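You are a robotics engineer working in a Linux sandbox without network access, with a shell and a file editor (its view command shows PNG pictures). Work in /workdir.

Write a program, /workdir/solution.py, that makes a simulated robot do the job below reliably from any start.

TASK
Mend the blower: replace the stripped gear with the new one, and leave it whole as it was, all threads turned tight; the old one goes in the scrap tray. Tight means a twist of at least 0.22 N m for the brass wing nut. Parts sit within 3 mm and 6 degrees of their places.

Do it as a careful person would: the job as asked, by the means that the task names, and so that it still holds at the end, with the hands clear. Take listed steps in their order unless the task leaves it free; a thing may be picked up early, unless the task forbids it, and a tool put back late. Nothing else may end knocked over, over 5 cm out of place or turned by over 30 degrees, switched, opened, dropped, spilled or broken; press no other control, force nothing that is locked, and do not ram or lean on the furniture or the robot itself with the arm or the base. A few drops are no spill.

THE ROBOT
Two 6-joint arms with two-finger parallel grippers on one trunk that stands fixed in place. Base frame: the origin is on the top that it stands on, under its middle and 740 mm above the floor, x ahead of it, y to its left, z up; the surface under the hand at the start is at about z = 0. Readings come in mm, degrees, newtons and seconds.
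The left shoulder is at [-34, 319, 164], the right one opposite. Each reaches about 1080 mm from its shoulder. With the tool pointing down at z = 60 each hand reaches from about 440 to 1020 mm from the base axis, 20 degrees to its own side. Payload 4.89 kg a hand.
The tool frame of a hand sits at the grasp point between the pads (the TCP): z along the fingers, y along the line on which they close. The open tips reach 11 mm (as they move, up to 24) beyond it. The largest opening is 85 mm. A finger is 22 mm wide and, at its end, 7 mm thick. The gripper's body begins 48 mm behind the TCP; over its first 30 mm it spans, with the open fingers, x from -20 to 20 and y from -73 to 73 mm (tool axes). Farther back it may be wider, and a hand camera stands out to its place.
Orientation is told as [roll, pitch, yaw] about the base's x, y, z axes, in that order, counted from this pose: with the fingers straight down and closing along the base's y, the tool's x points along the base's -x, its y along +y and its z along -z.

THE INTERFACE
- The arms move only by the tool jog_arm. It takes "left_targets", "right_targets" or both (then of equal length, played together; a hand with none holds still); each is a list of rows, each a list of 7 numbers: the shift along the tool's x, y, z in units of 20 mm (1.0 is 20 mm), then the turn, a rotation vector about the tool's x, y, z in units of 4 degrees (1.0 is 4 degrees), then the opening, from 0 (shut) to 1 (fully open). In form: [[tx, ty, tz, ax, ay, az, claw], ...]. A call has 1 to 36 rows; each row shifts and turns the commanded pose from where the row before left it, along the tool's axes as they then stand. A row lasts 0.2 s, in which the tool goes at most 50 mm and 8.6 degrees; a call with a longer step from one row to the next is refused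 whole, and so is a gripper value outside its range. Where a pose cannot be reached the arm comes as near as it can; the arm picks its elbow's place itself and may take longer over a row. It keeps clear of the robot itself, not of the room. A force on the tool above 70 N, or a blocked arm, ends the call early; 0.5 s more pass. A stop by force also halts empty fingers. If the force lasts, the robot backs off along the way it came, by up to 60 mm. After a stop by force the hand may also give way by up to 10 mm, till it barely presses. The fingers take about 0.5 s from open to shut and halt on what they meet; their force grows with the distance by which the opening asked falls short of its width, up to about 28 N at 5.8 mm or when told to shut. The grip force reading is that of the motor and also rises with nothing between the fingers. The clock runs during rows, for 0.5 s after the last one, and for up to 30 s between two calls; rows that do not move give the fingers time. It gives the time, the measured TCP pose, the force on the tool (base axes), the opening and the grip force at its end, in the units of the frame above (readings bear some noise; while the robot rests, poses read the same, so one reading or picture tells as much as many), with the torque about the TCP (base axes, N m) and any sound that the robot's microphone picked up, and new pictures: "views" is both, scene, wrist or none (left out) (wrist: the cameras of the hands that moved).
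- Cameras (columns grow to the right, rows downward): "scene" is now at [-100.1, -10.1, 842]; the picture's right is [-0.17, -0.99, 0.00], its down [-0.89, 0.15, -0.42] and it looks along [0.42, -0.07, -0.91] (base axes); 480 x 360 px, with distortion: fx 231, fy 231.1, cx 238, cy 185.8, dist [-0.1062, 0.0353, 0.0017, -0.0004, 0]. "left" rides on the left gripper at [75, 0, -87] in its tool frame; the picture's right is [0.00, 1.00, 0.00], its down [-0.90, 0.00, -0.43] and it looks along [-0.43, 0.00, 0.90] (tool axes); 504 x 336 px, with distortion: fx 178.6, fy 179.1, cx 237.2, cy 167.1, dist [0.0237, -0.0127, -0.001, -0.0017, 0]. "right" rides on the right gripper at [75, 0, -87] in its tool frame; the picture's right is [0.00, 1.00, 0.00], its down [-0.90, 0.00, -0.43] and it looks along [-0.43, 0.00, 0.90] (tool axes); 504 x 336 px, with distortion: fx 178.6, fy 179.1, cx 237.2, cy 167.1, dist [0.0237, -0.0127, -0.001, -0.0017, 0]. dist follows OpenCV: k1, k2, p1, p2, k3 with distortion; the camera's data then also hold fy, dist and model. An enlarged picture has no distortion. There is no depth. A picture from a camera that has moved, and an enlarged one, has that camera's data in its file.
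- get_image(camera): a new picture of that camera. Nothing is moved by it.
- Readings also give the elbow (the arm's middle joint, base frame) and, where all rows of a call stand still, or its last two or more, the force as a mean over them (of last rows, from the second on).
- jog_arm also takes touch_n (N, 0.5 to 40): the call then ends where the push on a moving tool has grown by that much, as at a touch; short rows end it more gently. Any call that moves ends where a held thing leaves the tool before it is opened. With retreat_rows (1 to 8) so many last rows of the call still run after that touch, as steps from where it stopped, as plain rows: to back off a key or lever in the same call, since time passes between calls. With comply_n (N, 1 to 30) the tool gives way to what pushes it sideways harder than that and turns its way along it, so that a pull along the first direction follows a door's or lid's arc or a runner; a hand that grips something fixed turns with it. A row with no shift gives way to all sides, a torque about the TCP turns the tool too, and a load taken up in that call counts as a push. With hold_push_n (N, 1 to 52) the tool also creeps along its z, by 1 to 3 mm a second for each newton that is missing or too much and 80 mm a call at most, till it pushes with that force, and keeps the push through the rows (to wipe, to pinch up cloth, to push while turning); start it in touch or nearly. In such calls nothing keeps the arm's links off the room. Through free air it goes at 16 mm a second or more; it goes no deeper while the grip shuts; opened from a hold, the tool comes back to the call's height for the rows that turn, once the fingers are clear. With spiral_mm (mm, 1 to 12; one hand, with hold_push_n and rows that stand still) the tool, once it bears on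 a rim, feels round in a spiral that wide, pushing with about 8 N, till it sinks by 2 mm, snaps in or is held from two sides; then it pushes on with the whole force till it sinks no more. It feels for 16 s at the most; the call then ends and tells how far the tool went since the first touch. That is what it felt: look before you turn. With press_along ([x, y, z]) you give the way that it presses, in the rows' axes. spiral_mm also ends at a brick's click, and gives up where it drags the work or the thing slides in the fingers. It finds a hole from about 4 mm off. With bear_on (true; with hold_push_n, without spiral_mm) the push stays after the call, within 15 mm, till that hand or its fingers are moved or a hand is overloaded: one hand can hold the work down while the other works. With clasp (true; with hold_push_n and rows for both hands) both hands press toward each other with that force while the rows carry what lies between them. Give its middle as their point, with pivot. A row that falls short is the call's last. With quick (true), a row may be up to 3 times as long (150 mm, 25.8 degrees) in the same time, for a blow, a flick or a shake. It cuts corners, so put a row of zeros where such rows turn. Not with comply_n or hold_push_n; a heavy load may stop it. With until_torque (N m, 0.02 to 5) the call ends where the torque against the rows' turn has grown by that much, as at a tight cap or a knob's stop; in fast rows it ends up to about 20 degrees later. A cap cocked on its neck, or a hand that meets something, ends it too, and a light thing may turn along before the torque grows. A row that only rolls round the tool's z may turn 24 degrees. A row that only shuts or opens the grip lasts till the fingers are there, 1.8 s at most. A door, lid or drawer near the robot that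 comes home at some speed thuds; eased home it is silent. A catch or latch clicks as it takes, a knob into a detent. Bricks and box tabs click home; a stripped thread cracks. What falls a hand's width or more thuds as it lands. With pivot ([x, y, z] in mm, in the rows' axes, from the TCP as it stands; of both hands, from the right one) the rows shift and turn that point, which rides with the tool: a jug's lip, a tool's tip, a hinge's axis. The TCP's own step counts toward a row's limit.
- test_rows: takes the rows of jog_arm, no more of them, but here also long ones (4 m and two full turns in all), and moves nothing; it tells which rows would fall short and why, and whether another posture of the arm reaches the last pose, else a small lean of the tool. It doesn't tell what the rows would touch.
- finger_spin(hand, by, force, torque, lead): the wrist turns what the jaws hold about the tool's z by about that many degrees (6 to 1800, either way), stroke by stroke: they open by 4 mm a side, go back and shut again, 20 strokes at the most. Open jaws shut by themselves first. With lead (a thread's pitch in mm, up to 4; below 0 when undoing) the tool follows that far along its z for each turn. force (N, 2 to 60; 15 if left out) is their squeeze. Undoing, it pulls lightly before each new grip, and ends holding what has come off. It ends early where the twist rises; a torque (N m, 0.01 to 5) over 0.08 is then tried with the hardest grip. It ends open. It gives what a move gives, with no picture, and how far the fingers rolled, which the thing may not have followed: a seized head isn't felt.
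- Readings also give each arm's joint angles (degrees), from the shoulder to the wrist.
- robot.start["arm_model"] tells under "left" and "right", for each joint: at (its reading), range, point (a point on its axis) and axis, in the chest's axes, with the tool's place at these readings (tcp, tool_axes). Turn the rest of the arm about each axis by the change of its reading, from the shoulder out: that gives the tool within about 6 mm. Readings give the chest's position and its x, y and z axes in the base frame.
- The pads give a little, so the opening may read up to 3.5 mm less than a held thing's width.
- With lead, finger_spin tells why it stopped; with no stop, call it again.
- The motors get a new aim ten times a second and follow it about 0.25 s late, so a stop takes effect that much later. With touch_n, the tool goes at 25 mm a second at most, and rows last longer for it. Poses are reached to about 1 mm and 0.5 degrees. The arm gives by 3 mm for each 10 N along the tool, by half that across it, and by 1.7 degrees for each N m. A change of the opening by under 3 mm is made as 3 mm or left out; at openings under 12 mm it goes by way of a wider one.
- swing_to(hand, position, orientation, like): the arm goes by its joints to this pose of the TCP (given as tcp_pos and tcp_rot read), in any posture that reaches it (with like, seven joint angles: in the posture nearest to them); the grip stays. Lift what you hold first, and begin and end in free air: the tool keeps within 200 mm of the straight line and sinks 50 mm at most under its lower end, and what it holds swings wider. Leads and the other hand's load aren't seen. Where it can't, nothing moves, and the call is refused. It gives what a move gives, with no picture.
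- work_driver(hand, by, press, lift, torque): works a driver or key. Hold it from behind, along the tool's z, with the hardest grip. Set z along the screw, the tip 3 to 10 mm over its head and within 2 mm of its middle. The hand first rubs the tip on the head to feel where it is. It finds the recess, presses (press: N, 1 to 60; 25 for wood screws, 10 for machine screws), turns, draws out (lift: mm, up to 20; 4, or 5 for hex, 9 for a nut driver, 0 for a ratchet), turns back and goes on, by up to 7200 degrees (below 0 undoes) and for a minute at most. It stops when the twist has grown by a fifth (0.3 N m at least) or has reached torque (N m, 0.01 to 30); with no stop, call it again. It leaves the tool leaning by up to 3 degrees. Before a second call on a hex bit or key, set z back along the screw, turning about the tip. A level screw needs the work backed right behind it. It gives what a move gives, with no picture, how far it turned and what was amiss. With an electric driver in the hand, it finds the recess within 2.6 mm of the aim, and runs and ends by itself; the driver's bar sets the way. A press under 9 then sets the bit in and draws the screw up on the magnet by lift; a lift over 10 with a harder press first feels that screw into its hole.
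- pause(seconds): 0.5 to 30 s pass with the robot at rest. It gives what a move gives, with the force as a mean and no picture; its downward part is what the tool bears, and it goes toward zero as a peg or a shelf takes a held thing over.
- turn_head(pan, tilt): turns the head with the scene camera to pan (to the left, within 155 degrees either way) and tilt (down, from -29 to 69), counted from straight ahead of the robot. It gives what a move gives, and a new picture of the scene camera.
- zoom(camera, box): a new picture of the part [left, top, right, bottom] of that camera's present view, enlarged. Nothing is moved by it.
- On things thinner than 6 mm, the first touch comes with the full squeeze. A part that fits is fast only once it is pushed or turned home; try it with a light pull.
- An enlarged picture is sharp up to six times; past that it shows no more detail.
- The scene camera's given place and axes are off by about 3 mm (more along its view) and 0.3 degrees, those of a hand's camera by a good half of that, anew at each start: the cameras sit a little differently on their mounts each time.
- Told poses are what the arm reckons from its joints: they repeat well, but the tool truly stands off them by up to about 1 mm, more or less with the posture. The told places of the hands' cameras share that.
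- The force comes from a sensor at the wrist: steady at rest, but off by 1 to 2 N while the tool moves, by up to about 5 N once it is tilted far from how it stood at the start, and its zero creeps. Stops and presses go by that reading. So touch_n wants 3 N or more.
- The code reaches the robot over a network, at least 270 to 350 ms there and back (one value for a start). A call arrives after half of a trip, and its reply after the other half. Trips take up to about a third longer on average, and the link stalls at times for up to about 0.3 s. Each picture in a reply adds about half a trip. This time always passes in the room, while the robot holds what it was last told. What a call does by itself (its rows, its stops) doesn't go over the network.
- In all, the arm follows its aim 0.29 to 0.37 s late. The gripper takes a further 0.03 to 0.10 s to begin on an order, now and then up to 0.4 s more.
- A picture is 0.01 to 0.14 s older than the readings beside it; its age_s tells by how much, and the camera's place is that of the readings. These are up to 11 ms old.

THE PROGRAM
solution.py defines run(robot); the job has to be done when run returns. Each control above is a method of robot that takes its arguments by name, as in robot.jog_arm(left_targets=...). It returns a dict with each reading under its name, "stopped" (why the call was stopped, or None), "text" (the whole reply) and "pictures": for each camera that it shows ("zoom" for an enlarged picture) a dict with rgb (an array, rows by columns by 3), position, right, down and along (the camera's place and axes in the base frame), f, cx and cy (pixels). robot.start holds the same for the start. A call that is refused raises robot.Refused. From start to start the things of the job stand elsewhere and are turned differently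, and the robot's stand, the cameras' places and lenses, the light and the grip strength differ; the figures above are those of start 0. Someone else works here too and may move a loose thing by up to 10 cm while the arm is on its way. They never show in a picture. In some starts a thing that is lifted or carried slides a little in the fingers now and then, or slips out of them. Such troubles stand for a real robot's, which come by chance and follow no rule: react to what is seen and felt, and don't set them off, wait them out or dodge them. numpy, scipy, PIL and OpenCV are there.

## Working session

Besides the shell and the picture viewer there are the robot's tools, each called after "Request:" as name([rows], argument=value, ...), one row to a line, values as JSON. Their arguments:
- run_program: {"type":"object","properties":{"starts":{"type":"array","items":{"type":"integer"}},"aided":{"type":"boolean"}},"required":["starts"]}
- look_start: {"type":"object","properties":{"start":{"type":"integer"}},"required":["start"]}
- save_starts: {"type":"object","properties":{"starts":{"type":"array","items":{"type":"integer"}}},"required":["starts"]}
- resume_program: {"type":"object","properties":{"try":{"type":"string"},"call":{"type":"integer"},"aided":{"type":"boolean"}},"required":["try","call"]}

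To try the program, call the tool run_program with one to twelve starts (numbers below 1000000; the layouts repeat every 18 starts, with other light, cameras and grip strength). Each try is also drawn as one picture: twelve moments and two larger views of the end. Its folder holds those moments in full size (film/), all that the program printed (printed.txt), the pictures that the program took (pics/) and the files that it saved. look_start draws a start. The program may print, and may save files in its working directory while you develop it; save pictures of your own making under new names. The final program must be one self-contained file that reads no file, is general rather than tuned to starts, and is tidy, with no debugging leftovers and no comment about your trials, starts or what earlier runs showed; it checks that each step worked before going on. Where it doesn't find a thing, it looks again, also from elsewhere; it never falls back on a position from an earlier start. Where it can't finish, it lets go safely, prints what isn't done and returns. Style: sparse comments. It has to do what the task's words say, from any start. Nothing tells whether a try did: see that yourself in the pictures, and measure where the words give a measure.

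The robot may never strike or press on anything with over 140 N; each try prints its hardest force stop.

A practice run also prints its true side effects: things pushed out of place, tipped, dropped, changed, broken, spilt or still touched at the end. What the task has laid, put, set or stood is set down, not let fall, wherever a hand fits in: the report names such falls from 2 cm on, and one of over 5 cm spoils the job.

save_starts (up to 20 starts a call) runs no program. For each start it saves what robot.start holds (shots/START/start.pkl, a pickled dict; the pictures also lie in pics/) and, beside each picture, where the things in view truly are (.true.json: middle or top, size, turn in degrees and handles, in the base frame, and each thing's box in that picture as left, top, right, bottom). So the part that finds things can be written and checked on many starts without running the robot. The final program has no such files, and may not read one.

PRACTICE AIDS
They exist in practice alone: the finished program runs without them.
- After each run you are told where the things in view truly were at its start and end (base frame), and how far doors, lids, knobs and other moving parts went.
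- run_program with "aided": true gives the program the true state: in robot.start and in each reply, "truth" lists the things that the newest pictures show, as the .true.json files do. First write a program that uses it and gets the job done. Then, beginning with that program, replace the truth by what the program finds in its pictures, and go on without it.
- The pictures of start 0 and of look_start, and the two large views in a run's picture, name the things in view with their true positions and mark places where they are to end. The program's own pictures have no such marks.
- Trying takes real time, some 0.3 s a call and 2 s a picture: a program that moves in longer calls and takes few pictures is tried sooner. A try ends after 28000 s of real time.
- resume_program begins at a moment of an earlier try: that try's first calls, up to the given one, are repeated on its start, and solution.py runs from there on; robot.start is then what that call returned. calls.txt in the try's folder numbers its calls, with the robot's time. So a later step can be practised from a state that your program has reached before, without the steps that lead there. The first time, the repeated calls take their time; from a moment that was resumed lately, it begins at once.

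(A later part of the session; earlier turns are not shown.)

```bash
cd /workdir && cat dev/f.sh dev/build.py dev/ed.py dev/x_slip.py; for r in runs/015_* runs/016_* runs/019_*; do echo "== $r"; grep -h "lowered cover\|lowered new\|lowered crank\|lowered wing" $r/dbg.txt | cut -c1-150; done
```

```text
#!/bin/bash
grep -v -E 'ranks|stroke|twist| sight |pull|  go |  held|gripped|mount ' | cut -c1-${1:-150}
"""build.py [final | dev] [extra.py] [log.pkl N]"""
import glob, sys, re
a=sys.argv[1:]
src=''.join(open(f).read() for f in sorted(glob.glob('/workdir/src/*.py')))
if a[0]=='final':
    src=''.join(l for l in src.splitlines(True) if not l.rstrip().endswith('#dbg'))
else:
    rest=a[1:]
    if rest and rest[0].endswith('.py'): src+='\n\n'+open(rest.pop(0)).read()
    src+='\nREPLAY = %r\n'%((rest[0],int(rest[1])) if rest else None,)+open('/workdir/dev/harness.py').read()
open('/workdir/solution.py','w').write(src)
compile(src,'solution.py','exec'); print(len(src.splitlines()),'lines')
def sub(f,a,b,n=1):
    f='/workdir/src/'+[x for x in __import__('os').listdir('/workdir/src') if x.startswith(f)][0]
    s=open(f).read(); assert s.count(a)>=1,(f,a); open(f,'w').write(s.replace(a,b) if n==0 else s.replace(a,b,n))
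_jog, _run0, _box = Arm.jog, run, {}
def _slipjog(self, rows, **options):
    part = self.held
    if part and self.opening == 0 and self.gap > 3 and not part.astray and _box['left'].get(part.name, 0) > 0 and not (part.name == 'wing nut' and part in _box['job'].blower.parts):
        hits = np.nonzero(_box['rng'].random(len(rows)) < 1 / 55)[0]
        if len(hits) and 'hold_push_n' not in options:
            if hits[0]:
                stopped = _jog(self, rows[:hits[0]], **options)
                if stopped: return stopped
            _box['left'][part.name] -= 1
            print('Trouble DROP', part.name, np.round((inv(_box['job'].blower.pose) @ self.at @ self.hold)[:3, 3]))
            self.opening = min(85, self.gap + 9)
            _jog(self, [self.row()] * 3)
            self.opening = 0
            return _jog(self, [self.row()] * 2) or _jog(self, rows[hits[0]:], **options)
    return _jog(self, rows, **options)
Arm.jog = _slipjog
_init = Job.__init__
def _init2(self, robot):
    _init(self, robot)
    rng = np.random.default_rng(int(robot.start['pictures']['scene']['rgb'].astype(np.int64).sum()) % 100000)
    _box.update(job=self, rng=rng, left={p.name: int(rng.random() < (0.4 if p is self.cover else 0.75)) for p in self.parts})
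Job.__init__ = _init2
_file = Bench.file
def _file2(self, part, pose):
    for e in _rec.log[::-1][:4]:
        for t in (e[2].get('truth', []) if isinstance(e[2], dict) else []):
            if t['name'].endswith(part.name):
                print('truth', part.name, 'err', np.round(apply(pose, part.middle) - np.array(t.get('centre') or t.get('top')), 1), 'true tilt', t.get('tilt'), 'found', round(tilt_of(pose)))
                return _file(self, part, pose)
    return _file(self, part, pose)
Bench.file = _file2
== runs/015_start183
[168 374s]   lowered new gear 63.56 [ 0.3  0.4 -0.9] [-0.04  0.05  0.  ] [ -9.2    0.55 -62.89  -0.05   0.11  -0.1 ]
[170 380s]   lowered new gear 52.26 [ 1.1 -4.1 -2. ] [-0.21  0.04 -0.02] [ -8.65   0.38 -51.55   0.18  -0.39   0.1 ]
[172 388s]   lowered new gear 1.66 [-1.2  3.1  5.4] [-0.09  0.   -0.01] [-4.21 -0.04 -1.06  0.39  2.81  0.21]
[195 428s]   lowered cover 43.46 [ 0.2  0.6 -2.6] [-0.07  0.02 -0.01] [  0.03   0.13 -43.46  -0.11   0.13   0.03]
[197 434s]   lowered cover 43.36 [ 0.3  0.4 -2.7] [-0.04  0.04 -0.01] [  0.13   0.14 -43.36  -0.12  -0.07   0.13]
[199 441s]   lowered cover 1.36 [ 0.3 -0.1 -2.4] [0.02 0.03 0.  ] [ 1.52 -0.1  -1.35 -0.11 -0.17  0.13]
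[223 480s]   lowered wing nut 0.18 [0.6 0.4 0.7] [-0.05  0.03 -0.02] [-0.12 -0.03 -0.18 -0.19 -0.   -0.46]
[292 653s]   lowered crank 14.72 [ 0.1  0.5 -0.8] [ 0.    0.01 -0.04] [ -0.39   0.24 -14.73   0.22  -0.13  -0.18]
[294 658s]   lowered crank 1.72 [ 0.   0.4 -2.2] [0.   0.02 0.  ] [-0.03 -0.18 -1.72  0.02  0.07 -0.08]
== runs/015_start188
[163 361s]   lowered new gear 21.26 [ 1.9  0.3 -1.2] [-0.04  0.08  0.  ] [ -0.33  -0.8  -21.26  -0.27   0.22  -0.28]
[165 367s]   lowered new gear 7.26 [ 1.6  0.2 -1.5] [-0.04  0.02  0.  ] [ 0.04 -0.58 -7.26 -0.17  0.02 -0.28]
[167 375s]   lowered new gear 0.06 [ 0.8  0.8 -1. ] [-0.14  0.14  0.02] [ 0.11 -0.91 -0.06 -0.48  0.52  1.52]
[195 419s]   lowered cover 41.01 [ 1.   0.2 -1.8] [-0.05  0.08  0.02] [ -0.17   0.64 -41.01   0.02  -0.01  -0.12]
[197 428s]   lowered cover 0.51 [ 0.7  0.6 -1.7] [-0.08  0.11  0.02] [-0.18  0.71 -0.51  0.22 -0.11 -0.13]
[221 467s]   lowered wing nut 3.82 [1.1 0.9 0.6] [-0.12  0.07  0.04] [-0.52 -0.07 -3.82  0.11 -0.3   0.02]
[223 472s]   lowered wing nut -1.28 [0.5 1.2 1.8] [-0.1   0.03  0.03] [-0.22  0.37  1.27  0.01 -0.41 -0.17]
[294 650s]   lowered crank 16.44 [0.6 0.8 0. ] [-0.09  0.07  0.02] [  0.29  -0.09 -16.44  -0.24   0.12  -0.05]
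[296 656s]   lowered crank 15.14 [ 1.8 -0.9  1.5] [-0.03 -0.01  0.  ] [  0.83  -0.7  -15.14  -0.14   0.02   0.25]
[298 663s]   lowered crank 0.44 [0.1 0.5 1.1] [-0.08  0.01  0.02] [ 1.2  -1.35 -0.44 -0.33 -0.08  1.45]
== runs/015_start189
[160 366s]   lowered new gear 35.99 [-0.8 -0.9 -1.5] [ 0.06 -0.02  0.  ] [ -0.28   0.18 -35.99   0.2   -0.08  -0.18]
[162 373s]   lowered new gear 13.69 [-3.9 -0.4 -2.2] [ 0.08  0.07 -0.01] [ -1.07   0.03 -13.7    0.2   -0.08  -0.18]
[164 380s]   lowered new gear 10.49 [-0.2 -0.9 -1.9] [ 0.08 -0.05 -0.01] [ -0.88  -0.76 -10.5   -0.6   -0.08   0.62]
[166 386s]   lowered new gear -0.11 [-0.5 -0.3 -1.4] [ 0.03 -0.09  0.01] [-1.73 -0.72  0.09 -0.8  -0.18  0.52]
[192 441s]   lowered cover -0.27 [ 0.  -0.3 -2. ] [ 0.07 -0.05  0.02] [-0.11 -0.19  0.27 -0.26 -0.14 -0.22]
[214 480s]   lowered wing nut -1.45 [ 0.3 -0.7  1.3] [0.   0.   0.01] [ 0.06 -0.04  1.46 -0.16 -0.05 -0.25]
[285 664s]   lowered crank 13.77 [-0.2 -0.6  1.2] [ 0.13  0.   -0.01] [  0.49   0.38 -13.77   0.35  -0.28   0.32]
[287 669s]   lowered crank -0.33 [ 0.5 -0.5  1. ] [0.04 0.07 0.01] [ 0.5   0.1   0.33  0.35 -0.08  0.32]
== runs/015_start191
[152 360s]   lowered new gear 0.21 [ 0.3 -0.3 -0.8] [0.04 0.05 0.  ] [-0.67  0.23 -0.2  -0.2   0.09  0.26]
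[181 423s]   lowered cover 0.25 [ 0.  -0.1 -1.6] [-0.02 -0.01  0.  ] [-0.22  0.35 -0.25 -0.08 -0.21 -0.16]
[205 464s]   lowered wing nut -0.55 [ 0.5 -0.9  1. ] [0.15 0.01 0.02] [-0.1   0.1   0.56 -0.34  0.1  -0.37]
[282 654s]   lowered crank -0.62 [0.  0.  1.4] [0.01 0.   0.01] [ 0.35  0.44  0.62 -0.04 -0.17  0.25]
== runs/015_start194
[156 356s]   lowered new gear 62.29 [-0.2  0.1 -1.3] [ 0.02 -0.01  0.  ] [ -7.83  -0.13 -61.8   -0.3   -0.06  -0.08]
[158 362s]   lowered new gear 62.19 [-0.4 -0.4 -1.2] [ 0.07 -0.03  0.01] [ -7.81   0.1  -61.7   -0.31   0.24  -0.18]
[160 371s]   lowered new gear 0.09 [-0.4 -0.2 -1.1] [ 0.05 -0.02  0.01] [-4.   -0.23  0.44 -0.12 -1.06 -0.27]
[213 470s]   lowered cover 0.45 [-0.1 -0.3 -1.9] [ 0.04 -0.03  0.  ] [-0.41 -0.19 -0.45 -0.02 -0.19  0.04]
[237 511s]   lowered wing nut -1.53 [-0.5 -0.1  0.7] [ 0.02 -0.03  0.  ] [ 0.31 -0.4   1.53 -0.11  0.04  0.32]
[325 735s]   lowered crank 14.38 [0.  1.3 0.4] [0.09 0.04 0.  ] [  0.1    0.35 -14.38   0.13  -0.04  -0.18]
[327 742s]   lowered crank -0.02 [-0.2  1.5  0.8] [0.01 0.   0.  ] [ 0.4   0.14  0.02 -0.17  0.26 -0.18]
== runs/015_start195
[160 350s]   lowered new gear 19.32 [ 0.3 -1.  -1.6] [ 0.03 -0.05 -0.01] [ -0.43   0.6  -19.33   0.04   0.05  -0.16]
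[162 356s]   lowered new gear 0.12 [ 0.4 -0.3 -1.7] [ 0.03 -0.02  0.01] [-0.38  0.07 -0.13 -0.26 -0.05 -0.26]
[187 403s]   lowered cover 0.36 [ 0.  -0.6 -1.8] [ 0.04 -0.01  0.  ] [ 0.42  0.3  -0.35 -0.07 -0.32  0.14]
[209 440s]   lowered wing nut 4.28 [ 0.  -4.3 -1.6] [-0.01  0.05  0.  ] [ 0.04  0.86 -4.26  0.21 -0.21  0.01]
[211 445s]   lowered wing nut -1.62 [-0.3 -0.8  1. ] [ 0.   -0.09  0.04] [ 1.39  0.62  1.65 -0.09  0.1  -0.38]
== runs/016_start195
[156 348s]   lowered new gear 0.94 [ 0.1 -0.3 -1.5] [0.03 0.03 0.  ] [-0.    0.73 -0.93  0.21 -0.09  0.04]
[179 392s]   lowered cover 0.55 [ 0.  -1.  -1.9] [ 0.1  -0.02 -0.01] [ 0.08  0.12 -0.55  0.15 -0.11  0.14]
[202 430s]   lowered wing nut -1.12 [ 0.  -4.2  0.2] [0.05 0.03 0.01] [-0.36  0.44  1.13 -0.26  0.18  0.29]
[278 633s]   lowered crank -0.98 [-1.1 -0.7  1. ] [ 0.12 -0.11 -0.01] [-0.84  0.28  1.   -0.31  0.16 -0.01]
== runs/016_start198
[154 366s]   lowered new gear 1.2 [-0.3 -0.5 -1. ] [ 0.1  -0.04  0.  ] [ 0.24  1.15 -1.25 -0.02  0.17  0.06]
[178 410s]   lowered cover 42.55 [-0.5  0.8 -1.7] [-0.12 -0.07  0.01] [  0.4   -0.32 -42.55  -0.22  -0.23   0.36]
[180 414s]   lowered cover 42.05 [-0.3  0.7 -2. ] [-0.09 -0.08  0.  ] [  0.29  -0.23 -42.05  -0.52  -0.53   0.36]
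[182 422s]   lowered cover 0.45 [ 0.1  0.3 -2. ] [-0.09  0.01  0.01] [ 0.75  1.16 -0.45 -0.02  0.07  0.06]
[203 461s]   lowered wing nut -0.8 [0.  0.7 1. ] [-0.02 -0.11  0.02] [-0.66  0.28  0.78  0.03 -0.16 -0.1 ]
[275 654s]   lowered crank -0.2 [ 0.9 -0.8  0.2] [-0.01 -0.05  0.01] [-0.49  0.82  0.2  -0.05 -0.1   0.05]
== runs/016_start199
[171 411s]   lowered new gear 9.59 [ 1.4 -1.1 -3.1] [-0.05 -0.04 -0.01] [ 0.34  0.54 -9.59  0.01 -0.31  0.17]
[173 414s]   lowered new gear 0.49 [ 1.4 -0.3 -2. ] [-0.06  0.06  0.  ] [ 0.02  0.51 -0.49  0.11 -0.31  0.17]
[198 460s]   lowered cover 0.37 [ 0.2  0.  -2.9] [-0.05  0.02 -0.01] [-0.27  0.51 -0.37 -0.06 -0.14  0.23]
[220 502s]   lowered wing nut 0.4 [0.2 0.5 1. ] [-0.03  0.1  -0.01] [ 0.06 -0.06 -0.39 -0.24  0.11 -0.13]
[295 712s]   lowered crank 0.2 [1.8 0.8 0.1] [-0.09  0.16 -0.02] [-0.43  0.17 -0.21  0.06  0.03 -0.3 ]
== runs/016_start200
[156 362s]   lowered new gear 0.22 [ 0.2  0.4 -1.9] [-0.03  0.04  0.  ] [-0.04  0.26 -0.23  0.22  0.12  0.22]
[182 413s]   lowered cover -0.2 [ 0.9  0.4 -2. ] [-0.06  0.12  0.  ] [-0.19 -0.27  0.2   0.04 -0.19  0.2 ]
[207 456s]   lowered wing nut -0.5 [ 0.9 -0.6  0.1] [ 0.1   0.15 -0.01] [ 0.31  0.19  0.51 -0.05  0.41  0.01]
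[285 665s]   lowered crank 14.73 [ 0.5  0.1 -1. ] [ 0.03  0.04 -0.01] [  0.07   0.85 -14.73   0.09   0.08  -0.05]
[287 670s]   lowered crank -0.37 [ 0.1 -1.5  0.2] [-0.1   0.13  0.01] [ 0.8  -0.12  0.37 -0.21 -0.12 -0.15]
== runs/016_start202
[167 386s]   lowered new gear 0.33 [-0.1  0.3 -1.1] [-0.01 -0.03 -0.02] [ 0.06 -0.44 -0.32  0.04 -0.02  0.21]
== runs/016_start203
[159 356s]   lowered new gear 1.03 [ 1.  -0.6 -1.4] [ 0.05 -0.02  0.03] [ 0.36  0.58 -1.03 -0.19  0.12 -0.3 ]
[184 403s]   lowered cover 0.78 [ 0.1  0.3 -2.2] [-0.04  0.04  0.  ] [-0.1   0.46 -0.78 -0.05 -0.1   0.2 ]
[206 440s]   lowered wing nut 4.1 [ 1.   1.  -1.2] [0.07 0.   0.  ] [-0.95 -0.49 -4.1  -0.36  0.15  0.26]
[208 443s]   lowered wing nut -0.5 [0.5 0.5 0.7] [ 0.07 -0.02  0.01] [-1.12  0.1   0.49 -0.36  0.15  0.26]
[277 616s]   lowered crank 0.07 [0.4 0.3 1.1] [ 0.16 -0.04  0.  ] [-0.18  0.81 -0.08  0.02 -0.42 -0.03]
== runs/016_start204
[160 355s]   lowered new gear 0.18 [ 0.   0.1 -2.5] [ 0.04 -0.09 -0.02] [ 0.11  0.66 -0.18 -0.06 -0.31 -0.09]
[187 409s]   lowered cover -0.17 [-0.2  0.6 -1.8] [-0.11  0.01  0.  ] [ 0.35 -0.1   0.17 -0.01 -0.2  -0.12]
[212 449s]   lowered wing nut -1.21 [-0.7  0.3  0.4] [-0.11 -0.02  0.  ] [-0.27  1.5   1.17  0.1   0.33 -0.39]
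[288 651s]   lowered crank -0.22 [-0.2  0.5  1.6] [-0.08 -0.02  0.  ] [-0.02  0.05  0.22  0.05  0.28 -0.24]
== runs/016_start205
== runs/016_start208
[161 374s]   lowered new gear 15.18 [ 0.4  3.2 -2.7] [0.24 0.01 0.02] [  4.01   0.09 -14.64   0.1   -0.21   0.31]
[163 377s]   lowered new gear 13.28 [ 0.8  0.2 -3.2] [0.09 0.06 0.01] [  3.99   0.01 -12.68   0.05  -0.11   0.12]
[165 396s]   lowered new gear 12.98 [ 0.6  3.1 -4.7] [0.15 0.04 0.04] [  3.68  -1.01 -12.46  -2.11   0.28   0.7 ]
[167 402s]   lowered new gear 2.68 [ 0.1  0.4 -2.7] [0.09 0.01 0.04] [ 0.4  -0.59 -2.68 -2.13  0.67  1.1 ]
[193 449s]   lowered cover 1.2 [ 0.4 -0.4 -2.1] [0.08 0.05 0.02] [-0.21  0.18 -1.2   0.42 -0.52  0.08]
[217 493s]   lowered wing nut -0.7 [ 1.  -0.4  0.6] [ 0.07  0.01 -0.02] [-0.89  0.09  0.68  0.06  0.15 -0.28]
[294 684s]   lowered crank 15.11 [ 0.  -1.1  0.1] [ 0.11 -0.05  0.02] [ -0.41  -0.39 -15.11  -0.01   0.2   -0.12]
[296 689s]   lowered crank 0.91 [0.7 0.  1. ] [ 0.05 -0.07  0.08] [-0.57 -0.25 -0.91  0.09  0.3  -0.22]
== runs/016_start211
[183 411s]   lowered new gear 10.64 [ 0.3 -1.  -2.1] [-0.02 -0.03 -0.02] [ -0.43   0.   -10.65   0.2   -0.04   0.03]
[185 415s]   lowered new gear 0.24 [-0.4 -0.5 -1.6] [ 0.01 -0.04  0.01] [-0.45  0.02 -0.25  0.3  -0.04  0.03]
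[210 463s]   lowered cover -0.01 [ 0.  -0.9 -1.2] [ 0.24 -0.05  0.06] [ 0.15 -0.16  0.01 -0.    0.08  0.29]
[231 500s]   lowered wing nut -0.79 [-0.2  1.1 -0.3] [-0.05 -0.04 -0.01] [-0.08  1.17  0.76 -0.04 -0.23 -0.01]
[310 711s]   lowered crank 14.0 [-0.3 -1.  -1.5] [ 0.12 -0.03 -0.01] [ -0.49   0.2  -13.99   0.03  -0.19  -0.05]
[312 714s]   lowered crank -0.0 [-0.3 -0.4  1.2] [ 0.11 -0.01  0.01] [-0.23  0.2   0.01  0.03 -0.19 -0.05]
== runs/016_start214
[170 416s]   lowered new gear 1.04 [ 0.1 -0.1 -1.6] [0.02 0.   0.03] [ 0.08 -0.26 -1.04 -0.33 -0.   -0.36]
[204 485s]   lowered cover 0.57 [ 0.1  1.  -2.2] [-0.11  0.    0.03] [ 0.13  0.04 -0.57 -0.17 -0.22  0.1 ]
[229 527s]   lowered wing nut -1.23 [-0.4  0.3  0.6] [-0.11  0.03  0.03] [-0.6  -1.09  1.17 -0.27 -0.    0.02]
== runs/016_start215
== runs/019_start11
[190 448s]   lowered new gear 12.67 [-0.1 -0.1 -1. ] [-0.01 -0.01  0.01] [  0.11   0.28 -12.67   0.19  -0.08  -0.29]
[192 451s]   lowered new gear 11.37 [ 0.3 -0.3 -1.5] [ 0.   -0.02  0.01] [ -0.02   0.22 -11.37   0.19  -0.08  -0.29]
[194 459s]   lowered new gear 1.07 [-0.5 -0.2 -1.1] [ 0.01 -0.08 -0.01] [ 0.59  0.2  -1.06 -0.11 -0.88 -0.29]
[219 516s]   lowered cover 0.38 [ 0.1  0.  -1. ] [-0.04 -0.01  0.01] [ 0.31  0.05 -0.38  0.11 -0.15  0.1 ]
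[245 558s]   lowered wing nut 3.18 [1.1 0.4 0.2] [-0.04 -0.08 -0.01] [-0.67  0.11 -3.19 -0.01  0.32  0.36]
[247 561s]   lowered wing nut -1.12 [ 3.1 -0.4  0.4] [ 0.03 -0.14 -0.01] [-0.89  0.78  1.09 -0.11  0.22  0.37]
[320 752s]   lowered crank -0.91 [ 0.1 -0.5  1.9] [ 0.04 -0.03 -0.01] [-0.17 -0.04  0.91  0.13 -0.12  0.07]
== runs/019_start2
[153 365s]   lowered new gear 35.32 [ 0.1 -0.7  0.5] [0.24 0.1  0.02] [  5.32   0.4  -34.92  -0.05   0.     0.34]
[155 368s]   lowered new gear 35.32 [ 0.6 -1.1  0.5] [ 0.26  0.17 -0.02] [  5.34   0.54 -34.92   0.05   0.1    0.34]
[157 375s]   lowered new gear 35.22 [ 0.7 -0.8 -0.3] [0.21 0.05 0.01] [  5.44   0.38 -34.8   -0.35  -0.2    0.34]
[159 382s]   lowered new gear 34.32 [ 0.3 -0.6  1.2] [0.12 0.06 0.04] [  4.51   0.13 -34.03  -0.12  -0.3    0.14]
[161 388s]   lowered new gear 34.22 [ 0.8 -0.5  1.3] [0.   0.1  0.02] [  4.35   0.15 -33.95  -0.01   0.2    0.73]
[163 394s]   lowered new gear 33.22 [ 0.2 -0.5  0.3] [0.13 0.03 0.05] [  3.6    0.31 -33.05  -0.08  -0.1    0.54]
[214 505s]   lowered new gear 0.46 [-0.8 -0.3 -1.6] [0.05 0.01 0.03] [ 0.12  0.83 -0.45  0.17  0.43  0.15]
[240 557s]   lowered cover -0.04 [ 1.  0. -2.] [0.03 0.13 0.02] [ 0.56  0.14  0.04  0.15 -0.47  0.17]
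[264 598s]   lowered wing nut 2.89 [-0.8 -1.  -0.2] [0.06 0.   0.01] [-0.29  0.26 -2.9  -0.    0.17  0.08]
[479 1462s]   lowered crank 0.34 [ 2.8  1.2 -0.5] [0.1  0.15 0.03] [-1.07  0.61 -0.4  -0.11 -0.08  0.1 ]
== runs/019_start22
[244 654s]   lowered new gear 10.16 [ 1.1  0.4 -1.6] [0.01 0.05 0.03] [  0.34   0.05 -10.16  -0.05  -0.02  -0.09]
[246 658s]   lowered new gear -0.44 [ 1.9  0.1 -1.7] [0.01 0.07 0.05] [ 0.08 -0.16  0.44  0.05 -0.12 -0.09]
[273 714s]   lowered cover 0.36 [ 0.   0.9 -2.7] [-0.05 -0.07  0.  ] [ 0.59 -0.37 -0.36  0.08 -0.18  0.25]
[297 759s]   lowered wing nut -0.36 [-0.6  0.7  0.7] [-0.08 -0.1   0.02] [-0.27 -0.15  0.35 -0.14 -0.01 -0.01]
[392 1019s]   lowered crank 1.43 [-0.4  1.   0.6] [-0.17  0.02  0.  ] [-0.14  0.16 -1.43  0.2   0.16  0.11]
== runs/019_start25
[345 1078s]   lowered new gear 10.52 [ 0.5  1.2 -1.2] [-0.07  0.08 -0.01] [-3.81  0.49 -9.8  -0.08  0.09 -0.32]
[347 1082s]   lowered new gear 9.32 [ 0.7  2.7 -1.6] [-0.04  0.09 -0.04] [-3.01  0.63 -8.82 -0.04 -0.11 -0.23]
[349 1086s]   lowered new gear 0.42 [ 0.4  0.7 -0.3] [-0.04  0.06 -0.02] [ 0.81  0.86 -0.76  0.26 -1.11 -0.25]
[374 1132s]   lowered cover 43.09 [ 1.2  0.4 -1.5] [-0.12  0.13  0.02] [ -0.35   0.11 -43.09   0.09  -0.27  -0.06]
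[376 1136s]   lowered cover 38.79 [ 1.   0.6 -1.1] [-0.15  0.12  0.01] [ -0.35   0.12 -38.79  -0.21   0.13  -0.06]
[378 1143s]   lowered cover 28.09 [ 1.7  0.  -1.7] [-0.09  0.22  0.  ] [  1.45  -0.16 -28.09  -0.81   0.42   0.34]
[380 1150s]   lowered cover 27.29 [ 1.3  0.  -1.8] [-0.03  0.17  0.  ] [  1.58   0.18 -27.29  -0.81   0.42   0.44]
[382 1156s]   lowered cover 26.79 [ 1.5 -0.1 -1.4] [0.07 0.27 0.01] [  1.81   0.03 -26.79  -1.01  -0.07  -0.16]
[384 1163s]   lowered cover 26.19 [ 1.4 -0.6 -0.8] [0.12 0.22 0.  ] [  1.79   0.12 -26.19  -0.81  -0.17  -0.16]
[419 1252s]   lowered cover 42.83 [ 1.  -0.4 -1.8] [-0.02  0.13  0.02] [ -0.15   0.61 -42.83  -0.03  -0.08  -0.22]
[421 1256s]   lowered cover 38.53 [ 1.   0.1 -1.5] [0.   0.19 0.01] [ -0.03   0.53 -38.53  -0.03  -0.48  -0.12]
[423 1264s]   lowered cover 28.23 [ 1.5  0.  -1.4] [-0.06  0.23  0.01] [  1.89   0.24 -28.24  -0.53  -0.18  -0.12]
[425 1270s]   lowered cover 27.23 [ 1.6 -0.5 -1.2] [0.04 0.21 0.02] [  1.65   0.39 -27.23  -0.83  -0.18  -0.12]
[427 1277s]   lowered cover 26.93 [ 1.3 -0.4 -1.4] [0.07 0.19 0.  ] [  2.23   0.52 -26.93  -0.53  -0.68  -0.03]
[429 1283s]   lowered cover 26.53 [ 1.5 -0.6 -1.1] [0.1  0.22 0.01] [  2.19   0.72 -26.53  -0.73  -0.58   0.07]
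[478 1401s]   lowered cover 0.84 [ 1.   0.3 -2.1] [-0.11  0.13  0.01] [ 0.74  0.59 -0.84 -0.21 -0.13 -0.22]
[505 1447s]   lowered wing nut 11.21 [0.9 0.8 1.3] [-0.09  0.14  0.  ] [  0.36   0.64 -11.22   0.01  -0.07  -0.09]
[507 1450s]   lowered wing nut 11.21 [0.8 1.3 1.7] [-0.11  0.11  0.  ] [  0.36   0.64 -11.22  -0.09  -0.07   0.01]
[509 1457s]   lowered wing nut 11.11 [1.1 0.5 1.5] [-0.14  0.17 -0.02] [  0.31   0.83 -11.12   0.41   0.13   0.  ]
[511 1463s]   lowered wing nut 11.11 [1.3 0.  1. ] [-0.03  0.16  0.05] [ -0.1    0.84 -11.13   0.51  -0.07  -0.09]
[513 1469s]   lowered wing nut 10.91 [1.2 0.1 0.9] [-0.07  0.14 -0.02] [ -0.11   0.84 -10.93   0.61   0.04   0.5 ]
[515 1476s]   lowered wing nut 11.41 [1.5 0.6 1.5] [-0.12  0.19  0.04] [ -0.75   0.99 -11.43   0.61  -0.06   0.21]
[611 1741s]   lowered crank 0.52 [1.7 0.1 1. ] [0.   0.2  0.02] [ 0.29  0.34 -0.52  0.   -0.23  0.29]
== runs/019_start35
[195 488s]   lowered new gear 36.8 [-0.1  0.4  0.3] [-0.11 -0.06 -0.02] [  0.09   0.4  -36.8   -0.14   0.2   -0.33]
[197 491s]   lowered new gear 36.8 [-0.3  0.6  0.5] [-0.15 -0.03  0.02] [  0.09   0.4  -36.8   -0.14   0.2   -0.33]
[199 498s]   lowered new gear 36.6 [ 0.2 -0.1  0.9] [-0.08  0.01 -0.01] [  0.29   0.49 -36.6    0.36  -0.4   -0.43]
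[201 504s]   lowered new gear 35.7 [-0.3  0.7  1.1] [-0.15 -0.13  0.01] [ -0.35   0.48 -35.7    0.26  -0.5   -0.53]
[203 511s]   lowered new gear 35.5 [-0.1  0.4  0.4] [-0.09 -0.04  0.  ] [ -0.29   0.56 -35.5    0.56  -0.6    0.07]
[205 517s]   lowered new gear 34.3 [-0.2  0.8  1. ] [-0.11 -0.04  0.03] [ -0.86   0.48 -34.31   0.46  -0.9   -0.13]
[266 666s]   lowered new gear 1.31 [ 0.6  0.7 -2.2] [-0.12  0.05 -0.01] [ 1.15  0.41 -1.29  0.25 -0.08  0.21]
[289 709s]   lowered cover 42.8 [ 1.  -0.2 -2.4] [-0.03  0.13  0.  ] [ -0.47   0.48 -42.8    0.09  -0.05  -0.05]
[291 713s]   lowered cover 38.2 [ 0.   0.8 -2.7] [-0.13  0.02  0.  ] [ -0.08   0.15 -38.2    0.09  -0.25  -0.05]
[293 721s]   lowered cover 27.9 [ 0.5  0.5 -3.1] [-0.12  0.06  0.01] [  1.31   1.42 -27.89   0.19  -0.05  -0.35]
[295 728s]   lowered cover 27.1 [ 0.4  0.3 -1.6] [-0.03  0.09  0.01] [  1.57   1.09 -27.09   0.29  -0.35  -0.45]
[297 734s]   lowered cover 26.7 [ 0.6  0.  -2.2] [ 0.    0.13 -0.01] [  1.67   1.39 -26.69   0.59  -0.35  -0.15]
[299 740s]   lowered cover 25.9 [ 1.   0.7 -2.1] [-0.03  0.25 -0.01] [  1.71   1.1  -25.89   0.49  -0.25  -0.45]
[334 829s]   lowered cover 41.91 [ 0.7  0.4 -2.9] [-0.08  0.1  -0.01] [  0.26   0.11 -41.91   0.16   0.1   -0.22]
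[336 834s]   lowered cover 16.71 [ 0.8  1.3 -3.4] [-0.15  0.05  0.01] [  0.27   0.06 -16.71   0.16   0.1   -0.22]
[338 841s]   lowered cover 0.51 [ 0.4  1.5 -3.2] [-0.23  0.03  0.  ] [ 0.9   1.52 -0.51 -0.04 -0.4  -0.32]
[358 880s]   lowered wing nut -0.66 [ 0.5  0.2 -0.6] [-0.09  0.12  0.  ] [-0.03  0.01  0.66 -0.05 -0.07 -0.38]
[435 1087s]   lowered crank -0.46 [ 0.4  0.1 -0.1] [-0.05  0.09  0.  ] [-0.08  0.11  0.46  0.26 -0.1  -0.22]
== runs/019_start4
[224 550s]   lowered new gear 23.01 [ 0.3  0.2 -1.5] [-0.02  0.07  0.01] [  0.18   0.29 -23.01   0.24  -0.26  -0.03]
[226 554s]   lowered new gear 9.81 [ 0.7  3.8 -2. ] [ 0.02  0.02 -0.01] [ 0.03  0.5  -9.82  0.04 -0.36 -0.03]
[228 562s]   lowered new gear 0.11 [ 0.1 -0.2 -1.1] [0.04 0.04 0.01] [-0.29  1.34 -0.12  0.64  0.04 -0.03]
[256 615s]   lowered cover 41.85 [-0.9 -0.7 -1.3] [ 0.03 -0.11 -0.03] [ -1.53  -0.93 -41.83  -0.07   0.32   0.04]
[258 619s]   lowered cover 26.75 [-0.6 -0.5 -3.3] [ 0.06 -0.11 -0.01] [ -1.04  -0.07 -26.74  -0.27   0.32   0.14]
[260 635s]   lowered cover 22.85 [-1.  -0.4 -2.9] [ 0.08 -0.29  0.09] [ -0.49  -0.56 -22.85   0.07  -0.67   2.04]
[262 642s]   lowered cover 21.65 [-2.  -0.7 -2.6] [ 0.16 -0.41  0.12] [ -0.65  -0.32 -21.64   0.17  -0.57   2.14]
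[264 660s]   lowered cover 17.35 [ 0.6  0.3 -3.3] [ 0.09 -0.19  0.08] [  1.23  -0.59 -17.37   0.38  -1.37   2.15]
[266 667s]   lowered cover 1.85 [-1.  -0.9 -2.3] [ 0.2  -0.29  0.25] [ 1.52 -0.98 -1.87  0.08 -1.77  1.85]
[288 705s]   lowered wing nut -0.52 [-3.9 -0.4  1.5] [-0.01 -0.05 -0.01] [-0.16  1.16  0.52 -0.15 -0.06  0.1 ]
[357 894s]   lowered crank 16.13 [-0.9 -0.4 -0.2] [-0.13 -0.05 -0.02] [  0.04   0.48 -16.14   0.02   0.72   0.39]
[359 897s]   lowered crank 15.83 [-0.4 -0.5  0.6] [-0.16 -0.07 -0.02] [  0.19   0.46 -15.85   0.32   0.82   0.29]
[361 903s]   lowered crank 15.03 [-0.6  0.5  0.4] [ 0.01 -0.14  0.04] [  1.79  -0.74 -15.07  -0.6   -0.09  -0.4 ]
[363 909s]   lowered crank 1.13 [-0.3 -0.4  1.1] [ 0.04 -0.07 -0.01] [ 1.44 -0.7  -1.16 -0.6   0.01 -0.4 ]
== runs/019_start7
[258 661s]   lowered new gear 0.48 [-0.8 -1.4 -1.7] [-0.02 -0.08  0.03] [ 0.64  0.11 -0.58  0.19  0.1   0.05]
[281 706s]   lowered cover 0.83 [ 0.8  0.  -1.8] [0.06 0.15 0.  ] [-0.55  0.25 -0.83 -0.09 -0.13  0.17]
[304 744s]   lowered wing nut 0.23 [0.9 0.5 0.5] [-0.03  0.11  0.  ] [-0.48 -0.1  -0.23 -0.37 -0.01  0.06]
[382 942s]   lowered crank 15.34 [ 0.9 -0.6 -1.4] [0.1  0.15 0.  ] [  0.09   0.35 -15.33   0.29   0.41  -0.12]
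[384 945s]   lowered crank 1.04 [0.8 0.7 0.4] [0.07 0.12 0.  ] [ 0.6   0.58 -1.03  0.29  0.41 -0.12]
== runs/019_start9
[221 613s]   lowered new gear 1.45 [-0.5  0.4 -1.9] [-0.06 -0.05  0.  ] [ 0.74  0.01 -1.45 -0.21  0.19  0.1 ]
[247 668s]   lowered cover 0.54 [-0.1  1.1 -2.3] [-0.11 -0.07  0.01] [-0.32 -0.43 -0.54  0.1  -0.05  0.08]
[270 708s]   lowered wing nut -0.17 [ 0.4 -0.8  0.5] [ 0.07 -0.1   0.  ] [-0.32  0.03  0.17 -0.05 -0.01 -0.2 ]
[347 908s]   lowered crank 1.25 [ 2.1  1.6 -0.1] [-0.03 -0.13 -0.01] [-1.25 -0.61 -1.23  0.55 -0.15 -0.01]
```

```bash
cd /workdir && grep -n "" runs/019_start2/dbg.txt | sed -n '/choose new gear/,/lowered cover/p' | grep -v "ranks\|stroke\|twist" | cut -c1-190 | head -70; echo; grep -n "" runs/019_start35/dbg.txt | sed -n '/choose new gear/,/lowered cover/p' | grep -v "ranks\|stroke\|twist" | cut -c1-190 | head -70
```

```text
68:[132 316s] choose new gear blower ('right', 40, 8, 33)
69:[133 316s]   go right [ 252. -267.  125.] [ 10. 244. 200.  -4.   7. -30.] 4 180
70:[135 328s]   sight new gear [ 8.97  0.2  -0.04  0.01 -0.03  0.74] 0.5
71:[139 335s]   sight new gear [ 0.08 -0.09 -0.13  0.02 -0.03  0.04] 0.55
72:[141 340s]   gripped new gear 24.0 [ 0.2 -0.3  1.7] [0.17 0.   0.03] [-0.38  0.39  0.03 -0.17 -0.33 -0.25]
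73:[143 343s]   held new gear [ 0.66  1.07  0.1  -0.1  -0.27  0.39] 0.55 0 0 0 24.0
74:[144 343s]   go right [362. 154. 179.] [ 50. 667. 254.   2.   8.  13.] 4 240
75:[146 350s]   held new gear [ 0.17  0.05 -0.33  0.07  0.04 -0.02] 0.58 0 0 0 24.0
76:[147 350s]   sight blower [ 0.   -0.09 -0.1  -0.02 -0.01  0.17] 0.42
77:[150 360s] Trouble DROP new gear [ 0.  0. 89.]
78:[153 365s]   lowered new gear 35.32 [ 0.1 -0.7  0.5] [0.24 0.1  0.02] [  5.32   0.4  -34.92  -0.05   0.     0.34]
79:[154 366s]   push 0 {} [-0.8 -2.7  7.3] None
80:[155 368s]   lowered new gear 35.32 [ 0.6 -1.1  0.5] [ 0.26  0.17 -0.02] [  5.34   0.54 -34.92   0.05   0.1    0.34]
81:[156 374s]   push 0 {'spiral_mm': 3} [ 0.8 -0.2  0.1] stopped in row 3 (right hand): it sank and bears again, or is held from two sides; the commanded pose is now the measured one
82:[157 375s]   lowered new gear 35.22 [ 0.7 -0.8 -0.3] [0.21 0.05 0.01] [  5.44   0.38 -34.8   -0.35  -0.2    0.34]
83:[158 380s]   push 20 {} [-0.8  0.6  9.5] None
84:[159 382s]   lowered new gear 34.32 [ 0.3 -0.6  1.2] [0.12 0.06 0.04] [  4.51   0.13 -34.03  -0.12  -0.3    0.14]
85:[160 387s]   push 0 {'spiral_mm': 3} [ 0.6 -1.   0.7] stopped in row 3 (right hand): it sank and bears again, or is held from two sides; the commanded pose is now the measured one
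86:[161 388s]   lowered new gear 34.22 [ 0.8 -0.5  1.3] [0.   0.1  0.02] [  4.35   0.15 -33.95  -0.01   0.2    0.73]
87:[162 393s]   push 20 {} [-0.9 -2.4  6.8] None
88:[163 394s]   lowered new gear 33.22 [ 0.2 -0.5  0.3] [0.13 0.03 0.05] [  3.6    0.31 -33.05  -0.08  -0.1    0.54]
89:[163 394s] Trouble: the new gear does not go on.
90:[165 396s]   go right [484. -19. 124.] [ 30. 599. 200.   0.   7.   0.] 4 180
91:[166 399s] Trouble: the new gear has slipped out.
92:[169 404s]   go right [372. 138. 290.] [ 49. 625. 368.  -0.   0.  -0.] 2 290
93:[172 406s]   go right [354. 143. 223.] [ 50. 620. 301.  -0.   0. -80.] 2 291
94:[175 410s]   go right [354. 143. 223.] [ 50. 620. 301.  -0.   0.  80.] 2 223
96:[177 416s] inspect new gear [362. 158.   0.] 23 -> [358. 151.  69.] tilt 0 0.3
97:[177 416s] truth new gear err [-1.4 -0.4  2.1] true tilt 0 found 0
98:[177 416s] file new gear seated True stands False free False [  1.   1.   3.   0.   0. 142.]
99:[177 416s] choose new gear None ('right', 40, 0, 1)
100:[178 416s]   go right [358. 152. 177.] [ 50. 631. 255.  -0.  -0.  12.] 2 223
101:[180 437s]   sight blower [ 0.62  0.75  0.12  0.01 -0.01 -0.13] 0.43
102:[187 451s]   gripped new gear 24.0 [ 0.5 -0.5  0.5] [0.01 0.04 0.02] [ 0.77 -0.    0.54  0.06  0.02  0.14]
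103:[190 457s]   held new gear [-0.44  1.04 -0.45 -0.21 -0.06 -0.22] 0.53 0 0 0 24.0
104:[191 457s]   go right [480. -21. 123.] [ 30. 564. 201.  -0.   0. -10.] 4 180
105:[193 461s]   held new gear [ 0.22  0.13  0.11  0.18 -0.77  3.71] 0.51 0 0 0 23.5
106:[195 469s]   laid new gear 0.5
107:[198 472s]   sight new gear [ 0.45  0.55 -0.17  0.01 -0.03 -0.35] 0.52
108:[198 472s] choose new gear blower ('right', 40, 0, 0)
109:[199 472s]   go right [480. -19. 123.] [ 30. 565. 201.  -0.  -0.  -9.] 2 124
110:[201 476s]   sight new gear [ 0.26 -0.11  0.06  0.    0.01 -0.05] 0.52
111:[203 481s]   sight new gear [ 0.09  0.2  -0.07 -0.01 -0.02  0.07] 0.48
112:[205 485s]   gripped new gear 24.0 [-0.2 -1.1  0.8] [0.15 0.04 0.01] [-0.09  0.53  0.1  -0.33 -0.27  0.07]
113:[207 488s]   held new gear [ 0.79  1.18 -0.04  0.12 -0.37  0.06] 0.46 0 0 0 24.0
114:[208 488s]   go right [360. 151. 177.] [ 50. 632. 255.   0.   0.  13.] 4 180
115:[210 492s]   held new gear [ 0.03  0.07 -0.13  0.18  0.45  0.19] 0.52 0 0 0 24.0
116:[211 492s]   sight blower [-0.26 -0.29 -0.12 -0.01  0.04  0.24] 0.47
117:[214 505s]   lowered new gear 0.46 [-0.8 -0.3 -1.6] [0.05 0.01 0.03] [ 0.12  0.83 -0.45  0.17  0.43  0.15]
118:[217 509s]   sight blower [ 0.17 -0.05  0.11  0.01 -0.05 -0.19] 0.44
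119:[218 509s]   on blower new gear [ -0.16  -0.06   0.1    0.4   -0.27 139.58] 0.38
120:[218 509s] choose cover blower ('right', 180, 0, 0)
121:[219 509s]   go right [118. 196. 116.] [ 72. 604. 194.  -0.   0.  13.] 4 240
122:[221 516s]   sight cover [-0.2  -0.16 -0.11  0.01 -0.01  0.01] 0.72
123:[224 523s]   sight cover [ 0.09 -0.39 -0.1   0.03  0.05  0.12] 0.63
124:[227 529s]   gripped cover 26.0 [-0.2 -0.2 -0.1] [ 0.16 -0.04  0.01] [-0.02  0.47  0.06 -0.18  0.23  0.  ]
125:[229 531s]   held cover [ 0.55  1.04  0.1   0.13 -0.67  0.06] 0.72 0 0 0 26.0
126:[230 531s]   go right [415.  37. 198.] [ 39. 566. 276.   0.   1.   2.] 4 240
127:[232 537s]   sight blower [ 0.58 -0.02 -0.32  0.05  0.03  0.09] 0.39
128:[233 537s]   go right [339. 136. 198.] [ 51. 610. 276.   0.   1.  14.] 4 240
129:[235 542s]   held cover [-0.05  0.12  0.09  0.21  0.05 -0.01] 0.69 0 0 0 26.0
130:[240 557s]   lowered cover -0.04 [ 1.  0. -2.] [0.03 0.13 0.02] [ 0.56  0.14  0.04  0.15 -0.47  0.17]

92:[171 441s] choose new gear blower ('left', 280, 0, 4)
93:[172 441s]   go left [ 389. -203.  123.] [ 51. 692. 202.   0.   0.  -9.] 4 240
94:[174 449s]   sight new gear [ 3.28 -7.49  0.24 -0.04 -0.01 -0.01] 0.5
95:[178 457s]   sight new gear [ 0.02  0.34  0.31 -0.03  0.01 -0.06] 0.46
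96:[181 464s]   gripped new gear 24.0 [ 0.6 -0.1  0.7] [0.02 0.07 0.01] [ 0.31 -0.1   0.12 -0.02 -0.43  0.14]
97:[183 466s]   held new gear [ 0.42  0.15 -0.99  0.03 -0.57 -0.11] 0.45 0 0 0 24.0
98:[184 466s]   go left [224. -87. 177.] [ 57. 518. 255.   0.   1.  20.] 4 240
99:[186 472s]   held new gear [ 0.11  0.02 -0.19  0.14  0.29  0.19] 0.45 0 0 0 24.0
100:[187 472s]   sight blower [ 0.07  0.34  0.15  0.03 -0.    0.03] 0.43
101:[192 484s] Trouble DROP new gear [ 0.  0. 91.]
102:[195 488s]   lowered new gear 36.8 [-0.1  0.4  0.3] [-0.11 -0.06 -0.02] [  0.09   0.4  -36.8   -0.14   0.2   -0.33]
103:[196 490s]   push 0 {} [-1.4  2.5  7.7] None
104:[197 491s]   lowered new gear 36.8 [-0.3  0.6  0.5] [-0.15 -0.03  0.02] [  0.09   0.4  -36.8   -0.14   0.2   -0.33]
105:[198 496s]   push 0 {'spiral_mm': 3} [ 0.1 -1.2  1.3] stopped in row 3 (left hand): it sank and bears again, or is held from two sides; the commanded pose is now the measured one
106:[199 498s]   lowered new gear 36.6 [ 0.2 -0.1  0.9] [-0.08  0.01 -0.01] [  0.29   0.49 -36.6    0.36  -0.4   -0.43]
107:[200 503s]   push 20 {} [1.6 2.4 7.8] None
108:[201 504s]   lowered new gear 35.7 [-0.3  0.7  1.1] [-0.15 -0.13  0.01] [ -0.35   0.48 -35.7    0.26  -0.5   -0.53]
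109:[202 509s]   push 0 {'spiral_mm': 3} [-0.3  0.   0.4] stopped in row 3 (left hand): it sank and bears again, or is held from two sides; the commanded pose is now the measured one
110:[203 511s]   lowered new gear 35.5 [-0.1  0.4  0.4] [-0.09 -0.04  0.  ] [ -0.29   0.56 -35.5    0.56  -0.6    0.07]
111:[204 516s]   push 20 {} [1.6 2.3 7. ] None
112:[205 517s]   lowered new gear 34.3 [-0.2  0.8  1. ] [-0.11 -0.04  0.03] [ -0.86   0.48 -34.31   0.46  -0.9   -0.13]
113:[205 517s] Trouble: the new gear does not go on.
114:[206 519s] Trouble: the new gear has slipped out.
115:[209 525s]   go left [226. -87. 290.] [ 57. 517. 368.  -0.   0.  -0.] 2 290
116:[212 527s]   go left [217. -83. 223.] [ 58. 509. 301.  -0.   0. -80.] 2 290
117:[215 532s]   go left [217. -83. 223.] [ 58. 509. 301.  -0.   0.  80.] 2 223
119:[217 538s] inspect new gear [226. -98.   0.] 10 -> [224. -87.  68.] tilt 1 0.27
120:[218 538s]   go left [ 36. 255. 685.] [ 45. 100. 763.  -0.   0.  -0.] 2 685
121:[221 559s]   go left [210. -81. 223.] [ 59. 505. 301.  -0.   0. -80.] 2 686
122:[224 565s]   go left [210. -81. 223.] [ 59. 505. 301.  -0.   0.  80.] 2 224
124:[226 571s] inspect new gear [241. -89.   0.] 15 -> [224. -86.  68.] tilt 0 0.29
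125:[226 571s] truth new gear err [ 0.2 -0.4  1. ] true tilt 0 found 0
126:[226 571s] file new gear seated True stands False free False [-0.  0.  1. -0. -0. 40.]
127:[226 571s] choose new gear None ('left', 320, 0, 0)
128:[227 571s]   go left [224. -87. 178.] [ 57. 516. 256.   0.   0.  20.] 2 223
129:[229 589s]   sight blower [-0.12  0.3  -0.04 -0.   -0.01 -0.1 ] 0.36
130:[235 604s]   gripped new gear 24.0 [ 0.3  0.7 -0.5] [-0.06 -0.02  0.  ] [ 0.09 -0.07  0.34 -0.31  0.19  0.46]
131:[238 609s]   held new gear [ 0.68  0.15 -1.14  0.08 -0.36 -0.82] 0.44 -5 0 8 24.0
132:[239 609s]   go left [ 420. -141.  122.] [ 46. 654. 201.  -0.   0.   5.] 4 240
133:[241 615s]   held new gear [ 0.06  0.07  0.27  0.21 -0.71  0.12] 0.47 0 0 0 24.0
134:[244 624s]   laid new gear 1.0
135:[247 628s]   sight new gear [-0.03  0.4   0.18 -0.01 -0.02  0.05] 0.49
136:[247 628s] choose new gear blower ('left', 300, 0, 4)
137:[248 628s]   go left [ 420. -140.  124.] [ 46. 652. 202.  -0.  -0. -14.] 2 124
138:[250 632s]   sight new gear [-0.09 -0.13  0.09 -0.03  0.01  0.05] 0.49
139:[253 638s]   sight new gear [-0.01  0.27  0.28 -0.03 -0.02 -0.05] 0.42
140:[258 647s]   gripped new gear 22.0 [0.4 0.2 0.4] [-0.06  0.1   0.02] [-0.58 -0.17 -0.17 -0.01 -0.02 -0.45]
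141:[260 649s]   held new gear [ 1.37  0.16 -0.3   0.09 -0.85 -2.59] 0.47 0 0 0 22.0
142:[261 649s]   go left [225. -88. 177.] [ 57. 520. 256.   0.   1.  17.] 4 240
143:[263 654s]   held new gear [ 0.36  0.09 -0.64  0.19  0.2  -0.04] 0.44 0 0 0 22.0
144:[264 654s]   sight blower [-0.18  0.08  0.12  0.    0.02  0.15] 0.4
145:[266 666s]   lowered new gear 1.31 [ 0.6  0.7 -2.2] [-0.12  0.05 -0.01] [ 1.15  0.41 -1.29  0.25 -0.08  0.21]
146:[269 670s]   sight blower [ 0.22 -0.   -0.07 -0.03 -0.02 -0.05] 0.4
147:[270 670s]   on blower new gear [-0.2   0.04  0.89 -0.6  -0.26 59.63] 0.25
148:[270 670s] choose cover blower ('left', 0, 0, 4)
149:[271 670s]   go left [ 404. -300.  116.] [ 55. 787. 194.  -0.   0.  85.] 4 240
150:[273 677s]   sight cover [-0.33  0.17  0.91  0.02 -0.1   0.02] 0.69
151:[276 684s]   sight cover [-0.13 -0.07  0.02 -0.02 -0.08 -0.05] 0.64
152:[278 689s]   gripped cover 26.0 [-0.2  0.3 -0.2] [-0.18  0.02 -0.01] [-0.31  0.58 -0.15 -0.3  -0.22 -0.04]
153:[280 691s]   held cover [ 0.14  0.05  0.58  0.21 -0.02  0.02] 0.69 0 0 0 26.0
154:[281 691s]   go left [320.  -2. 199.] [ 43. 478. 277.  -0.   0.   5.] 4 240
155:[283 697s]   sight blower [-0.08 -0.44 -0.41  0.09 -0.03 -0.17] 0.41
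156:[284 697s]   go left [ 243. -102.  198.] [ 57. 537. 277.  -0.   0.  19.] 4 240
157:[286 702s]   held cover [ 0.08  0.06 -0.14  0.03 -0.05 -0.  ] 0.64 0 0 0 26.0
158:[289 709s]   lowered cover 42.8 [ 1.  -0.2 -2.4] [-0.03  0.13  0.  ] [ -0.47   0.48 -42.8    0.09  -0.05  -0.05]
```

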